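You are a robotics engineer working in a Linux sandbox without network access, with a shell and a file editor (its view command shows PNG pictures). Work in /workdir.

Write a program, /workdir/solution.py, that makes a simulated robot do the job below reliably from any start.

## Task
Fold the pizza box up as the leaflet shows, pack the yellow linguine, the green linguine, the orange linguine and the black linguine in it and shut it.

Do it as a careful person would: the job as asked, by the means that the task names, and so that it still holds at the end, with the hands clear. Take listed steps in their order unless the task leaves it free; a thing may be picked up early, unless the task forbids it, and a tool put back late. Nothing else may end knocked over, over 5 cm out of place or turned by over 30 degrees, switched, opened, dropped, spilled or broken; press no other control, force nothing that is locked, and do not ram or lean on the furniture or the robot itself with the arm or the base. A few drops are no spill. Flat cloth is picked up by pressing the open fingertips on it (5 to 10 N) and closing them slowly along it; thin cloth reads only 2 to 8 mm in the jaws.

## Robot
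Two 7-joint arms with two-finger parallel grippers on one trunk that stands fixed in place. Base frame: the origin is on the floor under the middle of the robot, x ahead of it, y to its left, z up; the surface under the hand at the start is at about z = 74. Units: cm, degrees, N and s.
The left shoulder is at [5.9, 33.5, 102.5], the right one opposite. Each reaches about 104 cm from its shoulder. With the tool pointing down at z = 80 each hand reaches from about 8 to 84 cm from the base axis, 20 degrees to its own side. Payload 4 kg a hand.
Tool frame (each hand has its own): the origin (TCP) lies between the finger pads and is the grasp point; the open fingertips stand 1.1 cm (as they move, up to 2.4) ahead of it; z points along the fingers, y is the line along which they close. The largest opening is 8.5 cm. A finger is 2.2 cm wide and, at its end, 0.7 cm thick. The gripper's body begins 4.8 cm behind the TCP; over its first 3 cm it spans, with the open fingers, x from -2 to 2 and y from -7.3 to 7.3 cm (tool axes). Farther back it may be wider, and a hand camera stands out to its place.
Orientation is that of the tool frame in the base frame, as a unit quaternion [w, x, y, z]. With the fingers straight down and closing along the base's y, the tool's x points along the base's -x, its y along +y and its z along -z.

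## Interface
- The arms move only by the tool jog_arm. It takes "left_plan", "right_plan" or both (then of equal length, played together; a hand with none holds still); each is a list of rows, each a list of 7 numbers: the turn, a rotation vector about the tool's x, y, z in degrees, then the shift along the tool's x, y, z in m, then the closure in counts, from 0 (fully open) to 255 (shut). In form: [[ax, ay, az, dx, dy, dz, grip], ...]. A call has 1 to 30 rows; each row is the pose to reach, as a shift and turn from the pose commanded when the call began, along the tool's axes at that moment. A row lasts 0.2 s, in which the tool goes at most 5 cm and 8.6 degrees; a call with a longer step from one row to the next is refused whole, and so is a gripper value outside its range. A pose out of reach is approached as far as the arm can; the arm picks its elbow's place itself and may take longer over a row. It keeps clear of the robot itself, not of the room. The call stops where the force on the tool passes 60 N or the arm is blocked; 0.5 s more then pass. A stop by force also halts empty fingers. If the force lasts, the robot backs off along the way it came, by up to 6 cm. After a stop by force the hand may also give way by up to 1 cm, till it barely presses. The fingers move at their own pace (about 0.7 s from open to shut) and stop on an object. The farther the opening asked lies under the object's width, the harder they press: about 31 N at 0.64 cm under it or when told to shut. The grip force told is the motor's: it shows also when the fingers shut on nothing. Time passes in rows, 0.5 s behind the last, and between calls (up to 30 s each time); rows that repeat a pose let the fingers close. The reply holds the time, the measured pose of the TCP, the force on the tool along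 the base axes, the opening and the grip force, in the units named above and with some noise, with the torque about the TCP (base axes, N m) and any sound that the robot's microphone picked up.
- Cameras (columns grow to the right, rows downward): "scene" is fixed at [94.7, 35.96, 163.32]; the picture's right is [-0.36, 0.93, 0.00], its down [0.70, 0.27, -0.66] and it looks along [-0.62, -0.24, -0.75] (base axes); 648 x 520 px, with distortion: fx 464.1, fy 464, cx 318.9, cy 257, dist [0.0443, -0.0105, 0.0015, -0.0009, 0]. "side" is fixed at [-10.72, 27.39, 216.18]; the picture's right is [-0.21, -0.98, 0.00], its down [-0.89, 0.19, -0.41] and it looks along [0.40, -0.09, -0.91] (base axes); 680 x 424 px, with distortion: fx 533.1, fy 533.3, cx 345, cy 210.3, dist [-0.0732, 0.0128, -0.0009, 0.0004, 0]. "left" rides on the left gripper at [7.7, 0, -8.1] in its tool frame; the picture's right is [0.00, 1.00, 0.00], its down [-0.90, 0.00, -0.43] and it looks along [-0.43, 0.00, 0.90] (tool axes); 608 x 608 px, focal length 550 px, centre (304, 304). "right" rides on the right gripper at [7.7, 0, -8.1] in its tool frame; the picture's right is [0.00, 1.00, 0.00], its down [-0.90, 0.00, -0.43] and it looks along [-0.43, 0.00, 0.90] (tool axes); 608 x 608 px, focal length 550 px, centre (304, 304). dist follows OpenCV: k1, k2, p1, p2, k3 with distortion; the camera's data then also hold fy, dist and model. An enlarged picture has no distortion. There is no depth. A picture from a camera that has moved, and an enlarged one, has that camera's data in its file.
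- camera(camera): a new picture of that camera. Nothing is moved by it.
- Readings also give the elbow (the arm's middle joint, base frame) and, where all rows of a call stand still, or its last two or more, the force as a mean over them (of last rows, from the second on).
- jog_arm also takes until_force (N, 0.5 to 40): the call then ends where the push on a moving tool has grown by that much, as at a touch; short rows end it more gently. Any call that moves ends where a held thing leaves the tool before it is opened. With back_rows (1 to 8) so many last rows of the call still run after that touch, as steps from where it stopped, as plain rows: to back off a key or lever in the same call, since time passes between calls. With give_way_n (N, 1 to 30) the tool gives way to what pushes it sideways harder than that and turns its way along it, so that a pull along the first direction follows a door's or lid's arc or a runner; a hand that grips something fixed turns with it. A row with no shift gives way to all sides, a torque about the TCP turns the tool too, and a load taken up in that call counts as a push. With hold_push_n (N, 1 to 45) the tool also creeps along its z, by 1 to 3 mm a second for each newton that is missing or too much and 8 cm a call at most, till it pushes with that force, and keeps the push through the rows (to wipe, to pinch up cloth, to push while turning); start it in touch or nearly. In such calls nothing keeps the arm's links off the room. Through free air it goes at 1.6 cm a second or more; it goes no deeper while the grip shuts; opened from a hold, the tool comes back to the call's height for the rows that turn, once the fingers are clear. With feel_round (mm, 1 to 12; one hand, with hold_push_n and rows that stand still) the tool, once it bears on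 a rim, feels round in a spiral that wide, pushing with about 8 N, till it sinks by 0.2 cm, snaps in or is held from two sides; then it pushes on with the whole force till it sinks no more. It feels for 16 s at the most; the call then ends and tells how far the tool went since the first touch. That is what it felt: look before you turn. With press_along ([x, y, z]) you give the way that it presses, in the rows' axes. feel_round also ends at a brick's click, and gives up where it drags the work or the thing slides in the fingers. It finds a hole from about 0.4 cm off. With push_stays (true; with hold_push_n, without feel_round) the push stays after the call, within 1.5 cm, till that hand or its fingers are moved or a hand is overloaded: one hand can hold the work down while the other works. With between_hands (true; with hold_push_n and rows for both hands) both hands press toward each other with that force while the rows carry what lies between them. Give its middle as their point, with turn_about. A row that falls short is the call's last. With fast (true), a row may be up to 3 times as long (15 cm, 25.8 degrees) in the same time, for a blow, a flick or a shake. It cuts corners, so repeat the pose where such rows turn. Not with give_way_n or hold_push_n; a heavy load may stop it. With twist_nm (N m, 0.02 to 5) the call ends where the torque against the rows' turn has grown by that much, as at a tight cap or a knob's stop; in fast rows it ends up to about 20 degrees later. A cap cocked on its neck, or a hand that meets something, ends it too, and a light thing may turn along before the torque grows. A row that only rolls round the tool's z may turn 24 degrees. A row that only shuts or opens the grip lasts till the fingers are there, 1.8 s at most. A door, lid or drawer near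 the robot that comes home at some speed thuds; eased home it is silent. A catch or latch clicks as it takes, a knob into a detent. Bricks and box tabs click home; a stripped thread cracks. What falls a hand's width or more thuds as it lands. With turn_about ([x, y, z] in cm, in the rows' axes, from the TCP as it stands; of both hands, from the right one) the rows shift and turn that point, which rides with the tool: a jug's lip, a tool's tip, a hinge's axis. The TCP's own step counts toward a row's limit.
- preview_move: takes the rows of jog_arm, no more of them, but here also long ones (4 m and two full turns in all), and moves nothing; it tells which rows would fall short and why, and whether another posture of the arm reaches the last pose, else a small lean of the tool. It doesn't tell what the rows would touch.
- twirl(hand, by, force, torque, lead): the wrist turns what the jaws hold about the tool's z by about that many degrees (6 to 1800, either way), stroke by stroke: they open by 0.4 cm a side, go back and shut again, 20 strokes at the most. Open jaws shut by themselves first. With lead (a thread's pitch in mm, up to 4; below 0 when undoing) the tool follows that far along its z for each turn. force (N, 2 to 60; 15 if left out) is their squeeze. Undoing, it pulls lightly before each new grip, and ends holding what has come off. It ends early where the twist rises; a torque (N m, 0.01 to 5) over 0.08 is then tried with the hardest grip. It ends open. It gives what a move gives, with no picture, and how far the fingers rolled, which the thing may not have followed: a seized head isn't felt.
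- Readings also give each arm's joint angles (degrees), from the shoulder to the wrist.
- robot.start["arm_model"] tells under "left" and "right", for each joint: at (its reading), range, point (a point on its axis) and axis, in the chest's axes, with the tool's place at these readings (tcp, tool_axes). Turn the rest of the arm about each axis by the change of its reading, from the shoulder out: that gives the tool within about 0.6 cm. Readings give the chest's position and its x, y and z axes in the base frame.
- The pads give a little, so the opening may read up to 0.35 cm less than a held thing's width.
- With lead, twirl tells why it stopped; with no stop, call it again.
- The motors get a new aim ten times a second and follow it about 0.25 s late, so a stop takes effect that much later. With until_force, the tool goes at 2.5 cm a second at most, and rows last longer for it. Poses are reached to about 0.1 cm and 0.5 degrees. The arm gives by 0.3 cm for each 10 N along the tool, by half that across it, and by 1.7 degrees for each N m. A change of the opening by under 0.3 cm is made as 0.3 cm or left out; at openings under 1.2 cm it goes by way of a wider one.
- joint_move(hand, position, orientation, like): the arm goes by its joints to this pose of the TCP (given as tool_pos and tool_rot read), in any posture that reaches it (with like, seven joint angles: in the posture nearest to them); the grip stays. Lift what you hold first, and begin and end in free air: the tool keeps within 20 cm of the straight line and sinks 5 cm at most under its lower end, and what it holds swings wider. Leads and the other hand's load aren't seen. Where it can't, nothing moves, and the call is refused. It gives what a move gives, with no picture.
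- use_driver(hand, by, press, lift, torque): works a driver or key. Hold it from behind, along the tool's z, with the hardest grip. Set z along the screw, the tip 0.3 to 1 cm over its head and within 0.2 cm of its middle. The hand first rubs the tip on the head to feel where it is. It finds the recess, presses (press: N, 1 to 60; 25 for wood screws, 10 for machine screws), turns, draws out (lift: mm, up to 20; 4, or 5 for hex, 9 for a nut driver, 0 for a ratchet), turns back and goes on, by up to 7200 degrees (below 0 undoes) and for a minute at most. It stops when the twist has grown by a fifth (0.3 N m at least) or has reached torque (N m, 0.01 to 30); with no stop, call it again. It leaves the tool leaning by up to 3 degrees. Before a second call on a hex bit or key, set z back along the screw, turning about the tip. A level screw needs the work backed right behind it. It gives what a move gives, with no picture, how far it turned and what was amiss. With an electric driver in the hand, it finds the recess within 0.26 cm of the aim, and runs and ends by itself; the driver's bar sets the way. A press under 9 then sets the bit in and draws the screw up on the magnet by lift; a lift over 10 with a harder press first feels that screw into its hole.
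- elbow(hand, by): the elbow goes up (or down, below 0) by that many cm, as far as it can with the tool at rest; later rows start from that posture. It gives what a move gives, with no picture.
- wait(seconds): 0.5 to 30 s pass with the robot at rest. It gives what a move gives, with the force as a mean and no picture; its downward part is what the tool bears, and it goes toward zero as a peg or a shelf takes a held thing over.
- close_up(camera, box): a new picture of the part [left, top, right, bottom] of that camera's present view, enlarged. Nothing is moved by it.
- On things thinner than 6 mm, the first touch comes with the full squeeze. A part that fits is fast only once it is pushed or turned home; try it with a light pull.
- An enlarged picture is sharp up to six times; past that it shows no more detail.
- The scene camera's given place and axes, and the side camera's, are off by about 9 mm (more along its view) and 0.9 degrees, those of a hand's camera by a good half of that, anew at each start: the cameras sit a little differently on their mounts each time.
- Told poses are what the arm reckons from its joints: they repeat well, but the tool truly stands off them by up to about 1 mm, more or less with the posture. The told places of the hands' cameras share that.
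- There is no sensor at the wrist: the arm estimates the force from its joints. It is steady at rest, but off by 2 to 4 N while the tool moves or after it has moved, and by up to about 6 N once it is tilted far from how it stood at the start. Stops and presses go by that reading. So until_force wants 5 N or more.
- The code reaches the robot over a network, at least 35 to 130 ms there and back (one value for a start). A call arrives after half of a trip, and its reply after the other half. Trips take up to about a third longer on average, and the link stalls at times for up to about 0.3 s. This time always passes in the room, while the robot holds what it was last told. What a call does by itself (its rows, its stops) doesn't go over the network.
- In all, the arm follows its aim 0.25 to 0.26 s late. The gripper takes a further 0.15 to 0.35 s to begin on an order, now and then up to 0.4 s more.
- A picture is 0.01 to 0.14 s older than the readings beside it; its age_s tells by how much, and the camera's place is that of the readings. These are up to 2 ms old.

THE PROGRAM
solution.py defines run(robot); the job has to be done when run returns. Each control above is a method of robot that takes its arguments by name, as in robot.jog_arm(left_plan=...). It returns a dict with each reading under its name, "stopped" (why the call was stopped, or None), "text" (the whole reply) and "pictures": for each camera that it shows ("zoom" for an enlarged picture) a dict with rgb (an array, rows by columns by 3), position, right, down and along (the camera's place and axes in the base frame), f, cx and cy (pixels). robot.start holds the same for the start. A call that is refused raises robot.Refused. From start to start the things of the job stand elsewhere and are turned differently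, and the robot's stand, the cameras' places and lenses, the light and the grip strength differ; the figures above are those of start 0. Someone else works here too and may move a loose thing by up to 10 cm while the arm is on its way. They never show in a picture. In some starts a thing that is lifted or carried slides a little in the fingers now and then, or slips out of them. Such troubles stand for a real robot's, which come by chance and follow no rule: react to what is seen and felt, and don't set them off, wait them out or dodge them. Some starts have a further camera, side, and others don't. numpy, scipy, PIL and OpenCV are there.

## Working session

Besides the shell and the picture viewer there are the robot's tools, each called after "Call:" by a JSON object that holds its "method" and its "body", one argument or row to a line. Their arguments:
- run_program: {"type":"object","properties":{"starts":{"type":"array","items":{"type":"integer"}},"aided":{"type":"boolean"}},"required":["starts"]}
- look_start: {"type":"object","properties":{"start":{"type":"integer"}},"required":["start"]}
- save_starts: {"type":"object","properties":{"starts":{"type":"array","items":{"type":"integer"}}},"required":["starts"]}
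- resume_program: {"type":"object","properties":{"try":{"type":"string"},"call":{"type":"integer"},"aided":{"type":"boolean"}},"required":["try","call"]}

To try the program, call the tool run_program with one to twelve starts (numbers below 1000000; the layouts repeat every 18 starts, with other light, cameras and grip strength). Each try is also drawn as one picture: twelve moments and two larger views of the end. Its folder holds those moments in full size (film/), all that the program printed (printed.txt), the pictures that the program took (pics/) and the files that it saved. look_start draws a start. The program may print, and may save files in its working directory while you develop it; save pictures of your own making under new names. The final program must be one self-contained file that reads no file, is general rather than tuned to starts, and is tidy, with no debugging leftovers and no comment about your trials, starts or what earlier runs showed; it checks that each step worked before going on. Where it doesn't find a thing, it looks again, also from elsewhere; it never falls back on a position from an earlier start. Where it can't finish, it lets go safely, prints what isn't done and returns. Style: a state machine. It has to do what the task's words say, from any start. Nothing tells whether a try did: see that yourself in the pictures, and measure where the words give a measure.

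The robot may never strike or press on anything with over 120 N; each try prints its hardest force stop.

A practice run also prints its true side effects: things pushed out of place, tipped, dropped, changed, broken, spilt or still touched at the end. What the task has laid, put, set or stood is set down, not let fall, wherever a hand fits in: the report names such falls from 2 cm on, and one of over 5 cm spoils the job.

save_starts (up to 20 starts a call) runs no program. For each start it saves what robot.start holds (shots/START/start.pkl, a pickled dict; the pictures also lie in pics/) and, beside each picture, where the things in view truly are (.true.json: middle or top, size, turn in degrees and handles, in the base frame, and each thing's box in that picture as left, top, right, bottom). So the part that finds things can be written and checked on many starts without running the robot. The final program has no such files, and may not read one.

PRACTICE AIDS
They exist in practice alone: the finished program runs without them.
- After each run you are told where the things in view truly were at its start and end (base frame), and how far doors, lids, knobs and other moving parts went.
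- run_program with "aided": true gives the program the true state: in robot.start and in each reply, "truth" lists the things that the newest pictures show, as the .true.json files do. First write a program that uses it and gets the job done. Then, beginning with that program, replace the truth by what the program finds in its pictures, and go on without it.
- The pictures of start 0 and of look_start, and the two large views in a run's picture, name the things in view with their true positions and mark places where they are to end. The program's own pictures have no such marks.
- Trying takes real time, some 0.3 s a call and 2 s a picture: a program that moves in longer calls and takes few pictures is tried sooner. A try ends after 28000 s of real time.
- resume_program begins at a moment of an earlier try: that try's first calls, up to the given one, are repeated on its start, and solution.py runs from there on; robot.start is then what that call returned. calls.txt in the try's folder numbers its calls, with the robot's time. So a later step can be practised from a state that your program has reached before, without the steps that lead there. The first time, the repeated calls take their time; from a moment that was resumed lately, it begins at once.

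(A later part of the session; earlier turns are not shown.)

```bash
cd /workdir && cat src/30_vision.py
```

```text
# ---------------------------------------------------------------------------------------------- seeing the box

class View:
    """A picture with its camera. `mount` corrects the told camera: a shift and a turn along its own axes."""

    def __init__(self, picture, camera, mount, width=None):
        self.camera = camera
        self.rgb = np.asarray(picture['rgb'], np.float32)
        red, green, blue = np.moveaxis(self.rgb + 6, 2, 0)
        self.tint = np.log(red / blue)
        self.light = np.log((red + green + blue) / 3)
        self.told = np.asarray(picture['position'], float), np.column_stack([picture[k] for k in ('right', 'down', 'along')])
        self.f = picture['f']
        self.centre = vec(picture['cx'], picture['cy']) - 0.5
        self.set_mount(mount)
        self.free = np.ones(self.tint.shape, bool)
        if width is not None:
            rows, columns = np.indices(self.tint.shape)
            aside = np.abs(columns - self.centre[0])
            below = rows - 400 - 3 * width
            self.free = (below < 0) | (aside < 25 * width - 30 - 0.1 * below) | (aside > 27 * width + 50 + 1.1 * below)

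    def set_mount(self, mount):
        position, axes = self.told
        self.position, self.axes = position + axes @ mount[:3], axes @ turn(mount[3:])

    def project(self, points):
        seen = (points - self.position) @ self.axes
        return self.centre + self.f * seen[..., :2] / np.maximum(seen[..., 2:], 1e-3)

    def rays(self, pixels):
        flat = (pixels - self.centre) / self.f
        return np.concatenate([flat, np.ones_like(flat[..., :1])], axis=-1) @ self.axes.T

    def at_height(self, pixels, z):
        rays = self.rays(pixels)
        return self.position + rays * ((z - self.position[2]) / np.minimum(rays[..., 2:], -1e-3))

    def shows(self, pixels, margin=0):
        return ((pixels >= margin) & (pixels <= vec(*self.tint.shape[::-1]) - 1 - margin)).all(axis=-1)

    @staticmethod
    def sample(image, pixels):
        return cv2.remap(image, pixels.astype(np.float32), None, cv2.INTER_LINEAR, borderMode=cv2.BORDER_REPLICATE)


def first_hit(frames, origin, rays):
    """For each ray, the multiple of it at which it first meets card."""
    R, t = frames
    start = np.einsum('kji,kj->ki', R, origin - t)
    way = np.einsum('kji,nj->kni', R, rays)
    reach = (CARD / 2 - start[:, None, 2]) / np.where(np.abs(way[..., 2]) < 1e-6, 1e-6, way[..., 2])
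    met = label_at(start[:, None] + way * reach[..., None]) == np.arange(len(R))[:, None]
    return np.where(met & (reach > 0), reach, np.inf).min(axis=0)


class Rim:
    """The points of the box's cut edges that a view can show, each on the face that is turned to the camera."""

    def __init__(self, box, view, only=None):
        frames = R, t = box.frames()
        pick = np.arange(len(RIM_OWNER)) if only is None else np.flatnonzero(np.isin(RIM_OWNER, [NAMES.index(n) for n in only]))
        owner = RIM_OWNER[pick]
        middle = np.einsum('nij,nj->ni', R[owner], RIM_PLACE[pick]) + t[owner]
        outward = np.einsum('nij,nj->ni', R[owner], RIM_OUT[pick])
        facing = (unit(view.position - middle) * R[owner, :, 2]).sum(axis=1)
        lift = np.sign(facing)[:, None] * CARD / 2
        point = middle + lift * R[owner, :, 2]
        pixel = view.project(point)
        along = unit(view.project(point + 0.05 * np.cross(R[owner, :, 2], outward)) - pixel)
        normal = along[:, ::-1] * (1, -1)
        normal *= np.sign(((view.project(point + 0.05 * outward) - pixel) * normal).sum(axis=1))[:, None]
        cut = np.maximum(((view.project(2 * middle - point) - pixel) * normal).sum(axis=1), 0)
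        clear = first_hit(frames, view.position, middle - 0.05 * outward - view.position) > 0.985
        beyond = [np.isinf(first_hit(frames, view.position, view.rays(pixel + normal * (cut[:, None] + d)))) for d in (3, 7)]
        keep = clear & (np.abs(facing) > 0.12) & view.shows(pixel, 10)
        self.owner, self.local = owner[keep], (RIM_PLACE[pick] + lift * Z)[keep]
        self.pixel, self.normal, self.cut = pixel[keep], normal[keep], cut[keep]
        self.skyline = (beyond[0] & beyond[1])[keep]
        self.view = view

    def measure(self, window):
        """How far along its normal the picture shows each point's edge, in pixels; NaN where it shows none."""
        if not len(self.owner):
            return np.zeros(0)
        steps = np.arange(-window - 6, window + 20)
        line = self.pixel[:, None] + self.normal[:, None] * steps[:, None]
        across = self.normal[:, None, ::-1] * (1, -1)
        tint, light = (np.mean([self.view.sample(image, line + across * d) for d in (-2, -1, 0, 1, 2)], axis=0)
                       for image in (self.view.tint, self.view.light))
        rows = np.arange(len(line))[:, None]
        at = np.arange(5, 2 * window + 8)[None]
        far = at + np.minimum(np.round(self.cut).astype(int), 11)[:, None] + 3
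        drop = (tint[rows, at - 3] + tint[rows, at - 4] - tint[rows, far] - tint[rows, far + 2]) / 2
        dark = light[rows, at - 3] - light[rows, far + 2]
        plain = np.abs(light[rows, at - 2] - light[rows, at - 5]) < 0.25
        d_light, d_tint = (v[rows, at - 1] - v[rows, at + 1] for v in (light, tint))
        strength = np.hypot(np.where(self.cut[:, None] > 1.5, np.maximum(d_light, 0), d_light), 1.5 * np.maximum(d_tint, 0))
        peak = np.zeros_like(strength, bool)
        peak[:, 1:-1] = (strength[:, 1:-1] >= strength[:, :-2]) & (strength[:, 1:-1] > strength[:, 2:])
        good = peak & plain & (strength > 0.12) & (drop > 0.18) & (drop < 0.9) & (dark < 1.2) & self.skyline[:, None]
        best = np.clip(np.argmax(strength * good, axis=1), 1, strength.shape[1] - 2)[:, None]
        before, here, after = (strength[rows, best + d] for d in (-1, 0, 1))
        offset = best - window - 1 + 0.5 * (before - after) / np.minimum(before - 2 * here + after, -1e-6)
        return np.where(good.any(axis=1), offset[:, 0], np.nan)


def fit_box(box, views, free=None, mounts=None, windows=(12, 6, 3, 3)):
    """Fit the box's outline to the views.

    `free` gives the folds that are fitted too, each with its expected spread; `mounts` (camera: correction) are
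    improved in place. Returns the box and, for each panel, how many rim points should show and how many do.
    """
    free, cameras = free or {}, list(mounts or ())
    start = np.concatenate([[box.x, box.y, box.yaw], [box.folds[name] for name in free], *[mounts[c] for c in cameras]])
    spread = np.concatenate([[3, 3, 10], list(free.values()), [0.5] * 6 * len(cameras)])
    expected = np.where(np.arange(len(start)) < 3 + len(free), start, 0)

    def unpack(state):
        for k, camera in enumerate(cameras):
            mounts[camera] = state[3 + len(free) + 6 * k:][:6]
        for view in views:
            if view.camera in cameras:
                view.set_mount(mounts[view.camera])
        return Box(*state[:3], box.z, {**box.folds, **dict(zip(free, state[3:]))})

    def misses(state, rims, offsets):
        R, t = unpack(state).frames()
        return np.concatenate([
            ((rim.view.project(np.einsum('nij,nj->ni', R[rim.owner], rim.local) + t[rim.owner]) - rim.pixel) * rim.normal).sum(axis=1)
            - offset for rim, offset in zip(rims, offsets)])

    state = start.copy()
    for window in windows:
        rims = [Rim(unpack(state), view) for view in views]
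        offsets = [rim.measure(window) for rim in rims]
        miss = misses(state, rims, offsets)
        found = np.isfinite(miss)
        slope = np.column_stack([(misses(state + d, rims, offsets) - miss)[found] / 0.01 for d in np.eye(len(state)) * 0.01])
        step = np.zeros(len(state))
        for scale in np.geomspace(window, max(window / 5, 0.7), 6):
            weight = 1 / (1 + ((miss[found] + slope @ step) / scale) ** 2) ** 2
            step = -np.linalg.solve(slope.T @ (slope * weight[:, None]) + np.diag(4 / spread ** 2),
                                    slope.T @ (miss[found] * weight) + 4 * (state - expected) / spread ** 2)
        state = state + step
    close = np.abs(np.nan_to_num(misses(state, rims, offsets), nan=99)) < 1.8
    owner, skyline = (np.concatenate([getattr(rim, key) for rim in rims]) for key in ('owner', 'skyline'))
    return unpack(state), {name: (int((skyline & (owner == k)).sum()), int((close & (owner == k)).sum())) for k, name in enumerate(NAMES)}


class Chart:
    """A grid on the table top, onto which views are laid."""

    CELL = 0.5

    def __init__(self, x_range, y_range, z):
        self.corner, self.z = vec(x_range[0], y_range[0]), z
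        self.x, self.y = np.meshgrid(np.arange(*x_range, self.CELL), np.arange(*y_range, self.CELL), indexing='ij')

    def lay(self, view, image, height=0.0):
        """The image as seen from above, and which cells the view shows."""
        pixels = view.project(np.stack([self.x, self.y, np.full_like(self.x, self.z + height)], axis=-1))
        blur = max(0.4 * self.CELL * view.f / (view.position[2] - self.z - height), 0.5)
        shown = view.shows(pixels, 2) & (view.sample(view.free.astype(np.float32), pixels) > 0.99)
        return view.sample(cv2.GaussianBlur(image, (0, 0), blur), pixels), shown

    def stamp(self, polygons, radius):
        """A square patch round the origin with the polygons filled in."""
        half = int(radius / self.CELL)
        patch = np.zeros((2 * half + 1,) * 2, np.uint8)
        for polygon in polygons:
            corners = (np.asarray(polygon)[:, 1::-1] / self.CELL + half) * 16
            cv2.fillPoly(patch, [corners.round().astype(np.int32)], 1, shift=4)
        return patch.astype(np.float32)

    @staticmethod
    def correlate(image, patch):
        return cv2.filter2D(image.astype(np.float32), -1, patch.astype(np.float32), borderType=cv2.BORDER_CONSTANT)


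def silhouette(box, eye):
    """The panels' shadows on the table, as cast from the eye, about the box's origin."""
    shadows = []
    for panel, R, t in zip(PANELS.values(), *box.frames()):
        corners = np.column_stack([panel.outline, np.full(len(panel.outline), CARD / 2)]) @ R.T + t
        shadows.append(eye + (corners - eye) * (eye[2] - box.z) / np.maximum(eye[2] - corners[:, 2:], 5) - box.origin)
    return shadows


def search_box(box, views, chart, yaws):
    """The place and yaw at which the box's outline best meets the steps of tint in the views."""
    slopes = []
    for view in views:
        tint, shown = chart.lay(view, view.tint, CARD)
        slope = np.array(np.gradient(tint)) * ndimage.binary_erosion(shown)
        slope *= np.minimum(1, 0.15 / np.maximum(np.hypot(*slope), 1e-6))
        slopes.append(ndimage.gaussian_filter(slope, (0, 1, 1)))
    if max(box.folds.values()) < 5:
        views, slopes = views[:1], [np.sum(slopes, axis=0)]
    best = (-np.inf, box)
    for yaw in yaws:
        turned, score = Box(box.x, box.y, yaw, box.z, box.folds), 0
        for view, slope in zip(views, slopes):
            outline = np.gradient(ndimage.gaussian_filter(chart.stamp(silhouette(turned, view.position), 40), 1))
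            score = score + chart.correlate(slope[0], outline[0]) + chart.correlate(slope[1], outline[1])
        cell = np.unravel_index(np.argmax(score), score.shape)
        if score[cell] > best[0]:
            best = score[cell], Box(chart.x[cell], chart.y[cell], yaw, box.z, box.folds)
    return best[1]


def clutter(box, views, chart):
    """For each cell, 0 where the table is bare or under the box, 1 where it is not, and between where it is unseen."""
    bare, seen = np.zeros((2, *chart.x.shape))
    cells = np.stack([chart.x, chart.y, np.full_like(chart.x, box.z)], axis=-1)
    for view in views:
        (tint, shown), (light, _) = (chart.lay(view, image) for image in (view.tint, view.light))
        covered = np.isfinite(first_hit(box.frames(), view.position, cells.reshape(-1, 3) - view.position)).reshape(shown.shape)
        near = ndimage.distance_transform_edt(~covered) * chart.CELL
        beside = shown & (near > 1.5) & (near < 4)
        if not covered.any() or beside.sum() < 50:
            continue
        smooth = cv2.GaussianBlur(view.light, (0, 0), 1.0)
        sharp, _ = chart.lay(view, cv2.dilate(np.hypot(*np.gradient(smooth)), np.ones((5, 5), np.uint8)))
        plain = (np.abs(tint - np.percentile(tint[beside], 35)) < 0.17) & (sharp < 0.07) & (light > np.median(light[beside]) - 1.0)
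        bare += shown & (plain | (near < 1.5))
        seen += shown
    return np.where(seen > 0, bare < 0.5 * seen, 0.2)


def plan_work_place(box, blocked, chart):
    """The place for the box that leaves room for the hands and lies well within their reach."""
    def patch(x0, x1, y0, y1, yaw):
        return chart.stamp([np.array([(x0, y0, 0), (x1, y0, 0), (x1, y1, 0), (x0, y1, 0)]) @ turn(Z * yaw).T], 42)

    def outside(value, low, high):
        return np.maximum(np.maximum(low - value, value - high), 0)

    best = (np.inf, box)
    for yaw in (0, -4, 4, -8, 8):
        room = sum(weight * np.maximum(patch(-13 - more, 16 + more, -33 - more, 14 + more, yaw),
                                       patch(-8 - more, 8 + more, 0, 20.5 + more, yaw))
                   for more, weight in ((0, 1.0), (1.5, 0.2), (3.5, 0.03)))
        cost = chart.correlate(blocked, room) * chart.CELL ** 2 + 0.08 * abs(yaw)
        cost += 0.06 * outside(chart.x, 43, 46) ** 2 + 0.02 * outside(chart.y, -20, -14) ** 2
        cost += 0.02 * np.hypot(chart.x - box.x, chart.y - box.y)
        cost += 0.5 * outside(np.hypot(chart.x - 6, chart.y - 28.5), 0, 66) ** 2
        cost[(outside(chart.x, 35, 52) > 0) | (outside(chart.y, -32, 0) > 0)] = np.inf
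        cell = np.unravel_index(np.argmin(cost), cost.shape)
        if cost[cell] < best[0]:
            best = cost[cell], Box(chart.x[cell], chart.y[cell], yaw, box.z, box.folds)
    return best[1]
```

```bash
cd /workdir && cat src/40_arms.py
```

```text
# ---------------------------------------------------------------------------------------------- the arms
# A pose is seven numbers: the TCP, the heading of the hand's camera (not wrapped, as the wrist cannot spin round),
# the lean of the wrist off the vertical (toward x and toward y), and the jaws' opening.

DOWN = np.diag([-1.0, 1.0, -1.0])
CAMERA_PLACE = vec(7.7, 0, -8.1)
CAMERA_PITCH = 25.5
WRIST = 31.0
WRIST_RANGE = (25.5, 71.0)
OPEN = 8.5


class Trouble(Exception):
    """A step cannot go on as planned."""


def leaning(lean):
    return turn(vec(-lean[1], lean[0], 0))


def tool_axes(pose):
    return leaning(pose[4:6]) @ turn(Z * (pose[3] - 180)) @ DOWN


def finger_length(width):
    """How far the fingertips stand ahead of the TCP at this opening."""
    return 2.45 - 8.12 * (1 - np.sqrt(1 - ((width / 2 - 0.62) / 6.657) ** 2))


def moved(pose, shift):
    return pose + np.pad(np.asarray(shift, float), (0, 4))


def opened(pose, width):
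    return np.append(pose[:6], width)


def backed(pose, by):
    return moved(pose, -by * tool_axes(pose)[:, 2])


def eye(place, az, pitch):
    """The pose that has the hand's camera at a place in the room, looking this far off the vertical."""
    pose = vec(0, 0, 0, az, *((pitch - CAMERA_PITCH) * heading(az)[:2]), OPEN)
    return moved(pose, place - tool_axes(pose) @ CAMERA_PLACE)


class Arms:
    """Both arms. `aim` holds the pose that each hand was last told."""

    def __init__(self, robot):
        self.robot = robot
        self.readings = dict(robot.start)
        self.clicks = 0
        self.aim, self.shoulder = {}, {}
        for hand in HANDS:
            model = robot.start['arm_model'][hand]
            self.shoulder[hand] = self.read('chest position') + np.array(model['point'][1]) @ self.read('chest axes')
            forearm = azimuth(self.read(hand + '_tool_pos') - self.read(hand + '_elbow'))
            self.aim[hand] = vec(0, 0, 0, forearm + model['axis'][6][2] * model['at'][6], 0, 0, min(self.width(hand), OPEN))
            self.settle(hand)

    def call(self, control, **arguments):
        try:
            reply = getattr(self.robot, control)(**arguments)
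        except self.robot.Refused as refusal:
            raise Trouble(f'{control} was refused: {refusal}') from refusal
        self.readings.update(reply)
        self.clicks += sum(line.count('click') for line in reply['text'].splitlines() if line.startswith('heard'))
        return reply

    def read(self, name):
        return np.array(self.readings[name], float)

    def width(self, hand):
        return float(self.readings[hand + '_grip_width'])

    def pose(self, hand):
        """The measured pose, with the opening that was asked."""
        axes = Rotation.from_quat(np.roll(self.read(hand + '_tool_rot'), -1)).as_matrix()
        lean = -unit(axes[:2, 2]) * np.degrees(np.arccos(np.clip(-axes[2, 2], -1, 1)))
        az = self.aim[hand][3] + wrap(azimuth(leaning(lean).T @ axes[:, 0]) - self.aim[hand][3])
        return vec(*self.read(hand + '_tool_pos'), az, *lean, self.aim[hand][6])

    def settle(self, hand):
        """Count later moves from where the hand is; this is right only while it bears no load."""
        self.aim[hand] = self.pose(hand)

    def wait(self, seconds):
        self.call('wait', seconds=seconds)

    def rows(self, hand, poses):
        origin, axes = self.aim[hand][:3], tool_axes(self.aim[hand])
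        return [[*rotvec(axes.T @ tool_axes(pose)).tolist(), *((pose[:3] - origin) @ axes / 100).tolist(),
                 int(np.clip(round(255 * (1 - pose[6] / OPEN)), 0, 255))] for pose in poses]

    def path(self, hand, poses, stride=4.0, swing=8.0):
        """The rows that lead through the poses, none longer than stride or turning more than swing."""
        steps = []
        for a, b in zip([self.aim[hand], *poses], poses):
            count = max(np.linalg.norm(b[:3] - a[:3]) / stride, np.linalg.norm(b[3:6] - a[3:6]) / swing, 1)
            steps += [opened(a + (b - a) * t, b[6]) for t in np.linspace(0, 1, int(np.ceil(count - 1e-6)) + 1)[1:]]
        return steps

    def play(self, hand, poses, carrying=False, **options):
        """Play rows for a hand. Returns whether a touch ended them."""
        while poses:
            count = min(30, len(poses))
            while count > 1 and max(abs(pose[3] - self.aim[hand][3]) for pose in poses[:count]) > 160:
                count -= 1
            reply = self.call('jog_arm', **{hand + '_plan': self.rows(hand, poses[:count])}, **options)
            stop = reply['stopped'] or ('a pose was out of reach' if 'out of reach' in reply['text'] else None)
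            if not stop:
                self.aim[hand], poses = poses[count - 1], poses[count:]
                continue
            row = re.search(r'row (\d+)', reply['stopped'] or reply['text'])
            row = int(np.clip(int(row.group(1)), 1, count)) if row else count
            self.aim[hand] = poses[row - 1]
            self.settle(hand)
            if 'changed by as much' in stop:
                return True
            if carrying or 'held thing left' not in stop:
                raise Trouble(stop)
            poses = self.path(hand, poses[row - 1:], 4.9, 8.5)
        return False

    def stroke(self, hand, poses, stride=1.0, swing=4.0, **options):
        """Lead a hand through poses at which it may touch things."""
        return self.play(hand, self.path(hand, poses, stride, swing), **options)

    def travel(self, hand, poses):
        """Lead a hand through poses in free air."""
        self.play(hand, self.path(hand, [self.within_reach(hand, pose) for pose in self.path(hand, poses)], 4.9, 8.5))
        self.settle(hand)

    def approach(self, hand, pose):
        """Go slowly to a pose that ought to be free."""
        if self.stroke(hand, [pose], 0.4, until_force=9):
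            raise Trouble(f'something is in the way of the {hand} hand')

    def feel(self, hand, pose):
        """Set the fingertips down where the pose expects a surface. Returns how much higher it lies."""
        self.stroke(hand, [moved(pose, Z * -0.5)], 0.2, until_force=16)
        return self.pose(hand)[2] - pose[2]

    def jaws(self, hand, width, rows=4):
        self.play(hand, [opened(self.aim[hand], width)] * rows)

    def lean_on(self, hand, force):
        """Press straight down, and keep pressing while the other hand works."""
        pose = self.aim[hand]
        self.play(hand, [pose] * 8, hold_push_n=force, push_stays=True, press_along=(-Z @ tool_axes(pose)).tolist())

    def lift(self, hand, by):
        """Take a hand off what it bears on."""
        self.settle(hand)
        start = self.aim[hand]
        self.stroke(hand, [moved(start, Z * 2.5)], 0.6)
        self.settle(hand)
        self.travel(hand, [moved(start, Z * by)])

    def raise_elbow(self, hand):
        """Undo the sideways drift of the elbow, which would bring it near the other arm."""
        if abs(self.read(hand + '_joint angles')[2]) > 20:
            self.call('elbow', hand=hand, by=20)
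            self.settle(hand)

    def arm_span(self, hand, pose):
        return backed(pose, WRIST)[:3] - self.shoulder[hand]

    def shortfall(self, hand, poses):
        """By how much the wrist would have to leave the shell round the shoulder that it can reach."""
        spans = [np.linalg.norm(self.arm_span(hand, pose)) for pose in poses]
        return max(WRIST_RANGE[0] - min(spans), max(spans) - WRIST_RANGE[1], 0)

    def within_reach(self, hand, pose):
        """The pose, shifted level and as little as needed for the arm to reach it."""
        span = self.arm_span(hand, pose)
        low, high = np.sqrt(np.maximum((vec(*WRIST_RANGE) + (-0.5, 0.5)) ** 2 - span[2] ** 2, 1))
        level = np.linalg.norm(span[:2])
        return moved(pose, span * (1, 1, 0) * (np.clip(level, low, high) / level - 1))

    def reaches(self, hand, poses):
        steps = [self.within_reach(hand, pose) for pose in self.path(hand, poses)]
        steps = [steps[k] for k in np.unique(np.linspace(0, len(steps) - 1, 30).round().astype(int))]
        return 'every row is in reach' in self.call('preview_move', **{hand + '_plan': self.rows(hand, steps)})['text']

    def choose(self, hand, make, variants):
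        """The first variant for which the hand can go through all of the poses make(variant)."""
        short = [self.shortfall(hand, make(variant)) for variant in variants]
        for k in np.argsort(short, kind='stable'):
            if short[k] <= 0.5 and self.reaches(hand, make(variants[k])):
                return variants[k]
        raise Trouble(f'the {hand} hand does not reach its work')
```

```bash
cd /workdir && cat src/50_job.py
```

```text
# ---------------------------------------------------------------------------------------------- the job

TABLE = 74.0
SLOTS = {'yellow': (3.3, -3.3), 'green': (-3.3, -3.3), 'orange': (3.3, 3.3), 'black': (-3.3, 3.3)}
SIDES = ('near side', 'far side')
WIDE, NARROW = 6.5, 4.35
SPRING_BACK = 0.585
CRACKED, UP = 10, 65
WING_RANGE = (82.5, 85)
TRIES = 5

LATCHED = {'front wall': 89, 'wall top': 88, 'inner wall': 91, 'far side': 89, 'near side': 89, 'far front ear': 90, 'near front ear': 90}
SHUT = {'back wall': 90, 'lid': 92, 'near wing': 88, 'far wing': 88, 'flap': 88}

# Where a hand looks from: the hand, its camera's place in the box frame, and its angle off the vertical.
STATIONS = {
    'sides': ('right', (0, -17, 32), 18),
    'front': ('left', (0, 8, 32), 0),
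    'lid': ('right', (0, -30, 30), 13),
    'tray': ('left', (0, 0, 36), -3),
}
# The views from which each hand learns how its camera sits: place, heading and angle off the vertical.
CALIBRATION = {
    'left': (((-5, 8, 32), -170, 10), ((0, 8, 26), -90, 12), ((6, 10, 22), 0, 20), ((0, 12, 32), -45, 0)),
    'right': (((0, -14, 30), 90, 18), ((7, -20, 24), 0, 20), ((-2, -22, 32), -45, 10), ((0, -26, 26), -100, 22)),
}
# How a hand holds the box down: the hand, the spot, its lean toward the front, the opening and the force.
HOLDS = {
    'floor': ('left', (0, 1.5), 45, OPEN, 42),
    'floor, near half': ('left', (-1.5, 1.5), 45, NARROW, 35),
    'floor, far half': ('left', (1.5, 1.5), 45, NARROW, 35),
    'floor, front half': ('left', (0, 2.5), 45, NARROW, 25),
    'floor, from behind': ('right', (0, -3), -28, OPEN, 40),
    'lid': ('left', (0, -18.5), 45, OPEN, 42),
    'lid, narrow': ('left', (0, -18.5), 45, NARROW, 42),
}


class Edge(NamedTuple):
    """How a flat panel is raised."""
    station: str
    spot: tuple        # on its crease
    depth: float       # from the crease to the cut edge
    az: float          # the heading of the hand's camera
    push: float        # how far the pad is aimed past the cut edge
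    top: float         # how high the pad then goes
    angle: float       # how far the panel is bent over
    crack_hold: str
    bend_hold: str


EDGES = {
    'near side': Edge('sides', (-8.15, -3.7), 4.25, -90, 2.0, 3.0, 140, 'floor', 'floor, far half'),
    'far side': Edge('sides', (8.15, -3.7), 4.25, -90, 2.0, 3.0, 140, 'floor', 'floor, near half'),
    'inner wall': Edge('front', (0, 13.6), 4.1, -180, 1.7, 3.3, 155, 'floor, from behind', 'floor, from behind'),
    'near wing': Edge('lid', (-7.7, -23.5), 3.5, -90, 2.0, 2.6, 147, 'lid', 'lid, narrow'),
    'far wing': Edge('lid', (7.7, -23.5), 3.5, -90, 2.0, 2.6, 149, 'lid', 'lid, narrow'),
    'flap': Edge('lid', (0, -29.15), 3.45, 0, 2.0, 2.6, 136, 'lid, narrow', 'lid, narrow'),
}
# Each ear's corner of the floor, and the camera's heading while it is folded.
EARS = {'near back ear': (-1, -1, -45), 'far back ear': (1, -1, 45), 'near front ear': (-1, 1, -135), 'far front ear': (1, 1, -45)}


def leans(*directions, sizes=(8, 16, 24, 32)):
    """No added lean, and then ever more of it toward each of the directions."""
    return [vec(0, 0)] + [size * heading(az)[:2] for size in sizes for az in directions]


def rising(angle):
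    """The direction, in the box frame, of a panel behind the floor that has been raised by this angle."""
    return vec(0, -np.cos(np.radians(angle)), np.sin(np.radians(angle)))


def any_angle(name):
    return [{name: angle} for angle in (0, 22, 42, 62, 82, 100)]


def tips(box, point, az, lean=(0, 0), width=0.0):
    """The pose that has the fingers' ends over a point of the box frame, and their lowest corner at its height."""
    pose = vec(0, 0, 0, az + box.yaw, *(box.axes[:2, :2] @ lean), width)
    axes = tool_axes(pose)
    drop = 1.1 * abs(axes[2, 0]) + (0.75 + width / 2) * abs(axes[2, 1])
    return moved(pose, box.world(point) + Z * drop - axes[:, 2] * finger_length(width))


def pad(box, point, az, lean, width, toward):
    """The pose that has the inner lower edge of the finger on the side `toward` at a point of the box frame."""
    pose = vec(0, 0, 0, az + box.yaw, *(box.axes[:2, :2] @ lean), width)
    axes = tool_axes(pose)
    side = np.sign(axes[:, 1] @ box.axes @ toward)
    return moved(pose, box.world(point) + Z * 0.8 * abs(axes[2, 0]) - axes @ (0, side * width / 2, finger_length(width)))


def front_pad(box, x, y, z, lean, width):
    return pad(box, (x, y, z), -180, (0, lean), width, Y)


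def behind_lid(box, angle, gap=0.0):
    """The pose that has the shut fingers against the lid's outside, when the lid is raised by this angle."""
    lean = np.interp(angle, (14, 50, 90, 150), (68, 60, 50, 35))
    pose = vec(0, 0, 0, 90 + box.yaw, *(box.axes[:2, :2] @ (0, -lean)), 0)
    axes, normal = tool_axes(pose), rising(angle - 90)
    half = 1.1 * abs(axes[:, 0] @ box.axes @ normal)
    point = vec(0, -8.6, 0.15) + 4.3 * rising(min(angle, 90)) + 13 * rising(angle) + normal * (0.15 + half + gap)
    return moved(pose, box.world(point) - axes[:, 2] * finger_length(0))


def on_flap(box, angle, width, aside):
    """The pose that has the jaws round the flap, when the lid is raised by this angle."""
    flap = angle + min(box.folds['flap'], 152 - angle)
    point = vec(0, -8.6, 0.15) + (20.55 + 0.25 * min(angle / 15, 1)) * rising(angle) + 1.5 * rising(flap)
    pose = vec(0, 0, 0, box.yaw, *(box.axes[:2, :2] @ (aside, flap - 90)), width)
    return moved(pose, box.world(point) - tool_axes(pose)[:, 2] * finger_length(0))


def round_nest(base, az, lean, width):
    """The pose that has the jaws round a nest whose underside has its middle at `base`."""
    pose = vec(0, 0, 0, az, *(-lean * heading(az)[:2]), width)
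    axes = tool_axes(pose)
    middle = base + Z * (0.5 + 1.1 * abs(axes[2, 0]) + 0.9 * abs(axes[2, 2]))
    return moved(pose, middle - axes[:, 2] * (finger_length(5.3) - 0.9))


class Job:
    """The state machine. Each state does one step, looks at the outcome and names the state that comes next."""

    def __init__(self, robot):
        self.arms = Arms(robot)
        self.mounts = {hand: np.zeros(6) for hand in HANDS}
        self.box = Box(45, -16, 0, TABLE)
        self.guesses = [{}]
        self.work_place = None
        self.calibrated = False
        self.looked_from = None
        self.holds = {}
        self.bends = {name: edge.angle for name, edge in EDGES.items()}
        self.packed = []
        self.tries = Counter()

    def run(self):
        state = 'find'
        while state != 'done':
            try:
                state = getattr(self, state)()
            except Trouble as trouble:
                state = self.recover(trouble)

    def next_state(self):
        """The first of the leaflet's steps that the box, as last seen, still lacks."""
        folds = self.box.folds
        raised = [name for name in SIDES if folds[name] > UP]
        if not self.calibrated:
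            return 'calibrate'
        if self.is_shut():
            return 'finish'
        if raised and self.box.gap(self.work_place) > 3 and self.tries['sliding the box'] < TRIES:
            return 'place'
        if not self.is_latched():
            if len(raised) < 2:
                return 'side'
            if any(folds[name] < UP for name in EARS):
                return 'ear'
            return 'inner_wall' if folds['inner wall'] < UP else 'front_wall'
        if folds['back wall'] < CRACKED and self.low_lid_edges():
            return 'lid_edge'
        if folds['back wall'] < 30:
            return 'back_wall'
        return 'pack' if len(self.packed) < len(SLOTS) else 'shut'

    def is_latched(self):
        return self.box.folds['front wall'] > 80 and self.box.folds['wall top'] > UP

    def is_shut(self):
        return self.box.folds['back wall'] > 84 and self.box.folds['back wall'] + self.box.folds['lid'] > 176

    def low_lid_edges(self):
        def least(name):
            return WING_RANGE[0] if 'wing' in name and self.tries['raising the ' + name] < 3 else 72
        return [name for name in ('near wing', 'far wing', 'flap') if self.box.folds[name] < least(name)]

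    def count_try(self, step, most=TRIES):
        self.tries[step] += 1
        if self.tries[step] > most:
            raise GiveUp(f'{step} failed {most} times')

    def note(self, *what):
        pass

    # -------------------------------------------------------------------------- looking

    def view(self, hand):
        picture = self.arms.call('camera', camera=hand)['pictures'][hand]
        return View(picture, hand, self.mounts[hand], self.arms.width(hand))

    def view_from(self, hand, place, az, pitch):
        """A view from a place in the room, or from as near to it as the arm reaches."""
        def poses(variant):
            return [self.arms.within_reach(hand, eye(place, az + variant[0], pitch + variant[1]))]
        self.go(hand, poses(self.arms.choose(hand, poses, ((0, 0), (0, -10), (25, 0), (25, -10), (-25, 0), (0, 10))))[0])
        self.arms.raise_elbow(hand)
        return self.view(hand)

    def look(self, station):
        """Find the box anew, and which of the guesses at its folds is right."""
        hand, place, pitch = STATIONS[station]
        side = np.sign(self.box.local(self.arms.aim[hand][:3])[0]) or 1
        views = []
        for shifts in ((4 * side, 0, 0), (-4 * side, 0, 0)), ((-2 * side, 3, 6), (2 * side, -3, 6)):
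            views += [self.view_from(hand, self.box.world(vec(*place) + shift), self.box.yaw - 90, pitch) for shift in shifts]
            if self.read_box(views):
                self.guesses, self.looked_from = [{}], station
                return
        raise Trouble('the box is not where it was')

    def read_box(self, views):
        box = best_fit(self.box, views, self.guesses)
        self.box = box or self.box
        return box is not None

    def expect(self, guesses):
        """Note what the step that begins may make of the box."""
        self.guesses, self.looked_from = guesses, None

    # -------------------------------------------------------------------------- moving about and holding the box down

    def go(self, hand, pose):
        """Take a hand to a pose in free air, rising before it crosses and sinking after."""
        start = self.arms.aim[hand]
        rise = pose[2] - start[2]
        if np.linalg.norm(pose[:2] - start[:2]) < 3 or abs(rise) < 3:
            self.arms.travel(hand, [pose])
        else:
            self.arms.travel(hand, [moved(start, Z * 0.7 * rise) if rise > 0 else moved(pose, Z * -0.7 * rise), pose])

    def stand_back(self, hand):
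        """Take a hand out of the other's way."""
        self.let_go(hand)
        spot = (0, 22, 22) if hand == 'left' else (0, -38, 22)
        self.go(hand, tips(self.box, spot, -90))
        self.arms.raise_elbow(hand)

    def hold(self, name):
        hand, spot, lean, width, force = HOLDS[name]
        other = HANDS[1 - HANDS.index(hand)]
        if self.holds.get(hand) == name and np.linalg.norm(self.box.local(self.arms.pose(hand)[:3])[:2] - spot) < 3:
            return
        self.let_go(hand, 6)
        if other in self.holds or abs(self.box.local(self.arms.aim[other][:3])[1] - spot[1]) < 9:
            self.stand_back(other)

        def poses(swing):
            return [tips(self.box, (*spot, z), swing - 90, turn(Z * swing)[:2, :2] @ (0, lean), width) for z in (6, 1.3, CARD)]
        over, near, down = poses(self.arms.choose(hand, poses, (0, 12, 24, -12, 36)))
        self.go(hand, over)
        self.arms.approach(hand, near)
        self.arms.feel(hand, down)
        self.arms.lean_on(hand, force)
        self.holds[hand], self.looked_from = name, None

    def let_go(self, hand, height=9):
        if self.holds.pop(hand, None):
            self.arms.lift(hand, height)

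    def get_ready(self, hold, station):
        """Have the box held down, and seen by the hand that is to work on it."""
        for _ in range(3):
            self.hold(hold)
            if self.looked_from == station:
                return
            self.look(station)
        raise Trouble('the box does not stay under the hand')

    # -------------------------------------------------------------------------- finding and placing the box

    def find(self):
        """Survey the table with both hands' cameras."""
        views = []
        for spots in ((46, 14), (46, -28)), ((50, -4), (44, -48)):
            for hand, spot in reversed(list(zip(HANDS, spots))):
                views.append(self.view_from(hand, vec(*spot, self.box.z + 48), -90, 5))
        self.read_table(views)
        return self.next_state()

    def read_table(self, views):
        chart = Chart((10, 90), (-80, 50), self.box.z)
        box = search_box(self.box, views, chart, np.arange(-180, 180, 3))
        self.box, support = fit_box(box, views, mounts=None if self.calibrated else self.mounts, windows=(24, 16, 10, 6, 3))
        self.work_place = plan_work_place(self.box, clutter(self.box, views, chart), chart)

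    def calibrate(self):
        """Learn how each hand's camera sits, from its views of the flat blank."""
        for hand, other in (HANDS, HANDS[::-1]):
            self.stand_back(other)
            views = [self.view_from(hand, self.box.world(place), az + self.box.yaw, pitch) for place, az, pitch in CALIBRATION[hand]]
            self.read_mount(hand, views)
        self.calibrated = True
        return self.next_state()

    def read_mount(self, hand, views):
        mounts = {hand: self.mounts[hand]}
        self.box, support = fit_box(self.box, views, mounts=mounts, windows=(48, 32, 20, 12, 8, 5, 3, 3))
        self.mounts.update(mounts)
        print('cal', np.round(mounts[hand], 2), np.sum(list(support.values()), 0), np.round([self.box.x, self.box.y, self.box.yaw], 2))

    def place(self):
        """Take the box by a raised side and slide it to where both hands can work on it."""
        self.count_try('sliding the box')
        arms, start, goal = self.arms, self.box, self.work_place
        self.stand_back('left')
        self.let_go('right')
        change = vec(goal.x - start.x, goal.y - start.y, wrap(goal.yaw - start.yaw))

        def poses(variant):
            name, lean = variant
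            x = PANELS[name].out[0] * (8.15 + 2.8 / np.tan(np.radians(start.folds[name])))
            track = [tips(start.shifted(*(t * change)), (x, 0, 2), -90, lean) for t in np.linspace(0, 1, 7)]
            return [opened(moved(track[0], Z * 5), 2.5), opened(track[0], 2.5), *track, opened(moved(track[-1], Z * 6), 2.5)]
        variants = [(name, lean) for lean in leans(90, -90) for name in SIDES if start.folds[name] > UP]
        over, down, *track, up = poses(arms.choose('right', poses, variants))
        self.go('right', over)
        arms.approach('right', down)
        self.expect(self.guesses)
        arms.jaws('right', 0)
        if arms.width('right') > 0.12:
            arms.stroke('right', track, 0.8, 2, carrying=True)
            self.box = goal.folded(start.folds)
< truncated lines 329-339 >
...edge.spot, height) + out * reach, edge.az, 6 * out[:2] + lean, width, out)

    @staticmethod
    def edge_leans(name):
        along = azimuth(PANELS[name].out) + 90
        return leans(along, along + 180)

    def crack_path(self, name, lean, table=0.0):
        edge = EDGES[name]
        arc = [(np.sqrt(edge.depth ** 2 - z ** 2) - edge.push, table + z) for z in np.linspace(0, edge.top, 13)]
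        points = [(edge.depth + 0.9, 6), (edge.depth + 0.9, 0.9), (edge.depth + 0.9, 0), (edge.depth + 0.6, table),
                  *arc, (edge.depth + 1, edge.top), (edge.depth + 1, 7)]
        return [self.edge_pose(name, *point, WIDE, lean) for point in points]

    def crack(self, name):
        """Break a flat panel's crease: push a finger pad against its cut edge, and lift the edge by friction."""
        arms, hand = self.arms, STATIONS[EDGES[name].station][0]
        lean = arms.choose(hand, lambda lean: self.crack_path(name, lean), self.edge_leans(name))
        over, near, down, *_ = self.crack_path(name, lean)
        self.go(hand, over)
        arms.approach(hand, near)
        table = arms.feel(hand, down)
        path = self.crack_path(name, lean, np.clip(table, -0.4, 0.3) - 0.08)[3:]
        self.expect(any_angle(name))
        arms.stroke(hand, path[:-2], 0.4)
        self.note(f'cracked {table:.2f} {np.round(lean)}', hand)
        arms.stroke(hand, path[-2:], 1.5)

    def bend_path(self, name, lean):
        depth, angle = EDGES[name].depth, self.bends[name]

        def point(fold):
            cos, sin = np.cos(np.radians(fold)), np.sin(np.radians(fold))
            if fold < 90:
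                return depth * cos + 0.15 * sin - 0.3, max(0.25, 0.15 + depth * sin - 0.95)
            return (depth - 0.95) * cos + 0.15 * sin - 0.3, 0.15 + (depth - 0.95) * sin
        points = [(depth + 0.6, 6), (depth + 0.6, 0.35), *map(point, np.linspace(12, angle, 22)),
                  *map(point, np.linspace(angle, 70, 8)), (depth * 0.34 + 0.8, 7)]
        return [self.edge_pose(name, *p, NARROW, lean) for p in points]

    def bend(self, name):
        """Fold a cracked panel far over and keep it there a while, so that its crease takes a set."""
        arms, hand = self.arms, STATIONS[EDGES[name].station][0]
        path = self.bend_path(name, arms.choose(hand, lambda lean: self.bend_path(name, lean), self.edge_leans(name)))
        self.go(hand, path[0])
        arms.approach(hand, path[1])
        self.expect(any_angle(name))
        arms.stroke(hand, path[2:24])
        arms.wait(5)
        self.note('bent', hand)
        arms.stroke(hand, path[24:], 1.5)

    def raise_edge(self, name, bend):
        """Crack a panel's crease where that is still needed, and bend the panel over."""
        edge = EDGES[name]
        self.count_try('raising the ' + name)
        if self.box.folds[name] < CRACKED:
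            self.get_ready(edge.crack_hold, edge.station)
        if self.box.folds[name] < CRACKED:
            self.crack(name)
            self.look(edge.station)
        if self.box.folds[name] >= CRACKED:
            self.get_ready(edge.bend_hold, edge.station)
            bend(name)
            self.look(edge.station)

    # -------------------------------------------------------------------------- the leaflet's steps

    def side(self):
        def effort(name):
            return self.arms.shortfall('right', self.crack_path(name, vec(0, 0)))
        self.raise_edge(min((name for name in SIDES if self.box.folds[name] <= UP), key=effort), self.bend)
        return self.next_state()

    def ear(self):
        """Sweep an ear of a raised side inward with the shut fingers."""
        name = next(name for name in EARS if self.box.folds[name] < UP)
        self.count_try('folding the ' + name)
        sx, sy, az = EARS[name]
        hold, station = ('floor, from behind', 'front') if sy > 0 else ('floor, front half', 'sides')
        self.get_ready(hold, station)
        arms, hand, wall = self.arms, STATIONS[station][0], np.radians(80)
        up, inward, along = vec(sx * np.cos(wall), 0, np.sin(wall)), vec(-sx * np.sin(wall), 0, np.cos(wall)), vec(0, sy, 0)
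        crease, axes = vec(sx * 8.15, sy * 8.33, 0.15) + up * 2.7, turn(Z * az)

        def point(fold, gap=0.0, height=2.0):
            cos, sin = np.cos(np.radians(fold)), np.sin(np.radians(fold))
            normal = along * sin - inward * cos
            half = 1.1 * abs(axes[:, 0] @ normal) + abs(axes[:, 1] @ normal)
            return *(crease + 3 * (along * cos + inward * sin) + normal * (0.15 + half + gap))[:2], height

        def poses(lean):
            points = [point(0, 1, 6.5), point(0, 1), *map(point, np.linspace(0, 142, 20)),
                      *map(point, np.linspace(142, 75, 7)), point(75, 0.5), point(75, 0.5, 8)]
            return [tips(self.box, p, az, lean) for p in points]
        path = poses(arms.choose(hand, poses, leans(0, 90, -90, 135)))
        self.go(hand, path[0])
        arms.approach(hand, path[1])
        self.expect(any_angle(name))
        arms.stroke(hand, path[2:22], 1.2)
        arms.wait(5)
        self.note('ear', hand)
        arms.stroke(hand, path[22:], 2)
        self.look(station)
        return self.next_state()

    def inner_wall(self):
        """Crease the inner wall while the front wall still lies on the table."""
        def fold_over(name):
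            over = [(19, 6, 20), (19, 0.6, 20), (17.5, 0.6, 20), (16.3, 1.6, 20), (15, 2.4, 20), (13.5, 2.8, 20), (12.3, 2.7, 15),
                    (11.5, 2.3, 10), (11, 1.7, 5), (10.8, 1.2, 0), (10.8, 0.8, 0), (11, 1.7, 5), (12, 3, 15), (14, 4, 20), (16, 7, 20)]
            path = [front_pad(self.box, 0, *p, 0) for p in over]
            self.go('left', path[0])
            self.arms.approach('left', path[1])
            self.expect(any_angle(name))
            self.arms.stroke('left', path[2:-4], 0.7)
            self.arms.wait(5)
            self.note('inner', 'left')
            self.arms.stroke('left', path[-4:])
        self.raise_edge('inner wall', fold_over)
        return self.next_state()

    def front_wall(self):
        """Raise the front wall, roll the inner wall down over the ears, and press its tabs into the slots."""
        self.count_try('latching the front wall')
        self.get_ready('floor, from behind', 'front')
        arms, x = self.arms, -3.5
        if self.box.folds['front wall'] < 30:
            lift = [(15.2, 7, 10), (15.2, 0.8, 10), (15.2, 0.15, 10), (12.9, 0.15, 10), (12.8, 1, 10), (12.5, 2, 10), (11.9, 3, 12), (11.4, 3, 18)]
        else:
            lift = [(13.8, 7, 28), (13.8, 1.8, 28), (12, 2.2, 28)]
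        path = [front_pad(self.box, x, *p, WIDE) for p in (*lift, (10, 3.5, 25), (8.85, 3.7, 30))]
        self.go('left', path[0])
        arms.approach('left', path[1])
        self.expect([LATCHED] + [{'front wall': angle, 'wall top': top, 'inner wall': 86} for angle in (0, 20, 40, 56) for top in (0, 30)])
        try:
            arms.stroke('left', path[2:], 0.5)
            self.note('raised', 'left')
            arms.stroke('left', [front_pad(self.box, x, 8.85, 3.9, 30, 3.9)] * 4)
            for y, z, lean in ((5.4, 4.3, 25), (5.6, 3.6, 20), (6, 2.9, 15), (6.5, 2.4, 10), (7.1, 2, 5), (7.7, 1.8, 0), (8.3, 1.8, 0)):
                width = (8.85 - y) / np.cos(np.radians(lean))
                arms.stroke('left', [front_pad(self.box, x, 8.85, z - width * np.sin(np.radians(lean)), lean, width)] * 3, 0.5)
            self.note('rolled', 'left')
            if 0.7 < arms.width('left') < 2.5:
                self.press_tabs_home(x)
        finally:
            arms.stroke('left', [front_pad(self.box, x, 9.2, 1.5, 0, width) for width in (2, 3, 4, 5, 6, 7)])
            arms.lift('left', 10)
        self.look('front')
        return self.next_state()

    def press_tabs_home(self, x):
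        """While the left hand keeps the rolled wall together, the right presses on its top."""
        arms = self.arms
        arms.jaws('left', 1.3)
        arms.stroke('left', [front_pad(self.box, x, 8.85, 1.5, 0, 1.3)] * 2, 0.5)
        self.let_go('right')
        arms.jaws('left', 1.0, 6)
        self.note('pinched', 'left')
        self.box = self.box.shifted(*(self.box.axes[:2, 1] * (self.box.local(arms.pose('left')[:3])[1] - 8.3)))

        def poses(lean):
            return [tips(self.box, point, 0, lean) for point in ((5.3, -4, 9), (5.3, 8.2, 8), (5.3, 8.2, 6), (5.3, 8.2, 3.6))]
        behind, over, near, down = poses(arms.choose('right', poses, ((8, -28), (14, -22), (4, -36))))
        arms.travel('right', [behind, over, near])
        clicks = arms.clicks
        arms.stroke('right', [down], 0.2)
        arms.lean_on('right', 42)
        self.note('pressed', 'left', 'right')
        for width in (1.3, 1.7, 0.9, 1.3, 2.0, 0.9, 1.4):
            arms.jaws('left', width, 6)
            if arms.clicks > clicks:
                break
        self.note(f'jaw {width}', 'left', 'right')
        arms.lift('right', 4)
        arms.travel('right', [behind])
        self.stand_back('right')

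    def lid_edge(self):
        """Raise a wing or the flap. A wing has to end just short of upright, to slip into the tray and stay there."""
        name = self.low_lid_edges()[0]
        if self.box.folds[name] > UP:
            self.bends[name] = min(self.bends[name] + (WING_RANGE[1] - self.box.folds[name]) / SPRING_BACK, 162)
        self.raise_edge(name, self.bend)
        return self.next_state()

    def get_behind_lid(self, angle):
        via = [tips(self.box, (0, -35, 20), 45, (0, -10)), tips(self.box, (0, -35, 14), 90, (0, -40))]
        start = behind_lid(self.box, angle, 0.3)
        self.go('right', via[0])
        self.arms.travel('right', [via[1], backed(start, 7)])
        self.arms.stroke('right', [start], 2)

    def leave_lid(self):
        self.arms.settle('right')
        self.arms.travel('right', [backed(self.arms.aim['right'], 6), tips(self.box, (0, -35, 20), 90, (0, -30))])

    def back_wall(self):
        """Lift the lid by its flap, then push the back wall upright from behind."""
        self.count_try('raising the back wall')
        arms = self.arms
        self.get_ready('floor, front half', 'lid')
        self.expect([{'back wall': angle} for angle in (0, 12, 22, 32, 42, 52)])
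        if self.box.folds['back wall'] < 15:
            def poses(aside):
                grasp = on_flap(self.box, self.box.folds['back wall'], 3.5, aside)
                return [moved(grasp, Z * 6), grasp, *(on_flap(self.box, angle, 0, aside) for angle in (20, 30, 40, 50, 60, 50, 40, 28))]
            over, grasp, *arc = poses(arms.choose('right', poses, (0, 8, 16)))
            self.go('right', over)
            arms.approach('right', grasp)
            arms.jaws('right', 0)
            self.note('flap pinched', 'right')
            if arms.width('right') < 0.12:
                raise Trouble('the jaws missed the flap')
            arms.stroke('right', arc[:5], 1.5, carrying=True)
            arms.wait(4)
            arms.stroke('right', arc[5:], 1.5)
            arms.jaws('right', 3.5, 3)
            arms.stroke('right', [backed(arms.aim['right'], 6)], 2)
        self.get_behind_lid(14)
        self.note('behind', 'right')
        arms.stroke('right', [behind_lid(self.box, angle) for angle in (25, 40, 50, 60, 70, 80, 90, 98)], 1.5)
        arms.wait(5)
        arms.stroke('right', [behind_lid(self.box, angle) for angle in (90, 75, 60, 45, 28)], 2.5, 6)
        self.leave_lid()
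        self.let_go('left', 12)
        self.look('tray')
        return self.next_state()

    def pack(self):
        arms = self.arms
        colour = next(colour for colour in SLOTS if colour not in self.packed)
        self.count_try(f'packing the {colour} linguine')
        nest, others = self.find_nest(colour)

        def room(az):
            fingers = [nest + side * 4.4 * heading(az + 90) for side in (1, -1)]
            return min([np.linalg.norm((finger - other)[:2]) for finger in fingers for other in others] + [6.0])
        pick = max(np.arange(-105, 16, 5), key=lambda az: room(az) - 0.003 * abs(az + 45))
        goal, put = self.box.world((*SLOTS[colour], CARD)), self.box.yaw - 45

        def poses(lean):
            def at(point, height, az, width):
                return round_nest(vec(*point[:2], self.box.z + height), az, lean, width)
            return [at(nest, 6, pick, 7.6), at(nest, 1, pick, 7.6), at(nest, 5.8, pick, 4.8), at(goal, 5.8, put, 4.8),
                    at(goal, CARD + 0.1, put, 4.8), at(goal, 9, put, 6.3)]
        over, down, up, across, low, away = poses(arms.choose('left', poses, (0, 10, 20, 30, 38)))
        self.go('left', over)
        arms.approach('left', down)
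        arms.jaws('left', 4.8)
        self.note('gripped', 'left')
        arms.stroke('left', [up, across], 2.5, 8, carrying=True)
        arms.stroke('left', [low], 0.4, until_force=6, carrying=True)
        self.note('low', 'left')
        arms.jaws('left', 6.3, 3)
        arms.travel('left', [away])
        self.packed.append(colour)
        self.look('tray')
        return self.next_state()

    def shut(self):
        """Push the lid over, tuck its flap in behind the front wall, and press it home."""
        self.count_try('shutting the lid')
        arms, box = self.arms, self.box

        def push_lid(*angles, stride):
            if arms.stroke('right', [behind_lid(box, angle) for angle in angles], stride, until_force=16):
                raise Trouble('the lid jams')
        self.go('left', tips(box, (0, 7.7, 8), -90, (0, 45)))
        arms.approach('left', tips(box, (0, 7.7, 5.8), -90, (0, 45)))
        arms.feel('left', tips(box, (0, 7.7, 4.6), -90, (0, 45)))
        arms.lean_on('left', 12)
        self.get_behind_lid(min(box.folds['back wall'], 50) - 12)
        self.expect([SHUT])
        push_lid(*range(40, 140, 10), 142, stride=0.5)
        self.note('142', 'right')
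        arms.settle('left')
        arms.stroke('left', [moved(arms.aim['left'], Z * 0.8)], 0.5)
        arms.settle('left')
        arms.travel('left', [tips(box, (0, 11.5, 5.3), -90, (0, 60))])
        push_lid(150, 158, 166, stride=0.4)
        self.note('166', 'right')
        arms.stroke('left', [tips(box, (0, y, 5), -90, (0, 60)) for y in (9.2, 7.8)], 0.3)
        self.note('tucked', 'left')
        push_lid(171, stride=0.3)
        self.note('171', 'right')
        arms.travel('left', [tips(box, (0, 11, 5.3), -90, (0, 60)), tips(box, (0, 15, 10), -90, (0, 50))])
        push_lid(177, 183, stride=0.3)
        arms.wait(6)
        self.note('183', 'right')
        arms.stroke('right', [behind_lid(box, 172)], 0.3)
        self.leave_lid()
        arms.wait(10)
        self.look('tray')
        return self.next_state()

    def finish(self):
        for hand in HANDS:
            self.stand_back(hand)
        return 'done'

    def recover(self, trouble):
        raise trouble


class GiveUp(Exception):
    """The job cannot be finished."""


def run(robot):
    Job(robot).run()
```

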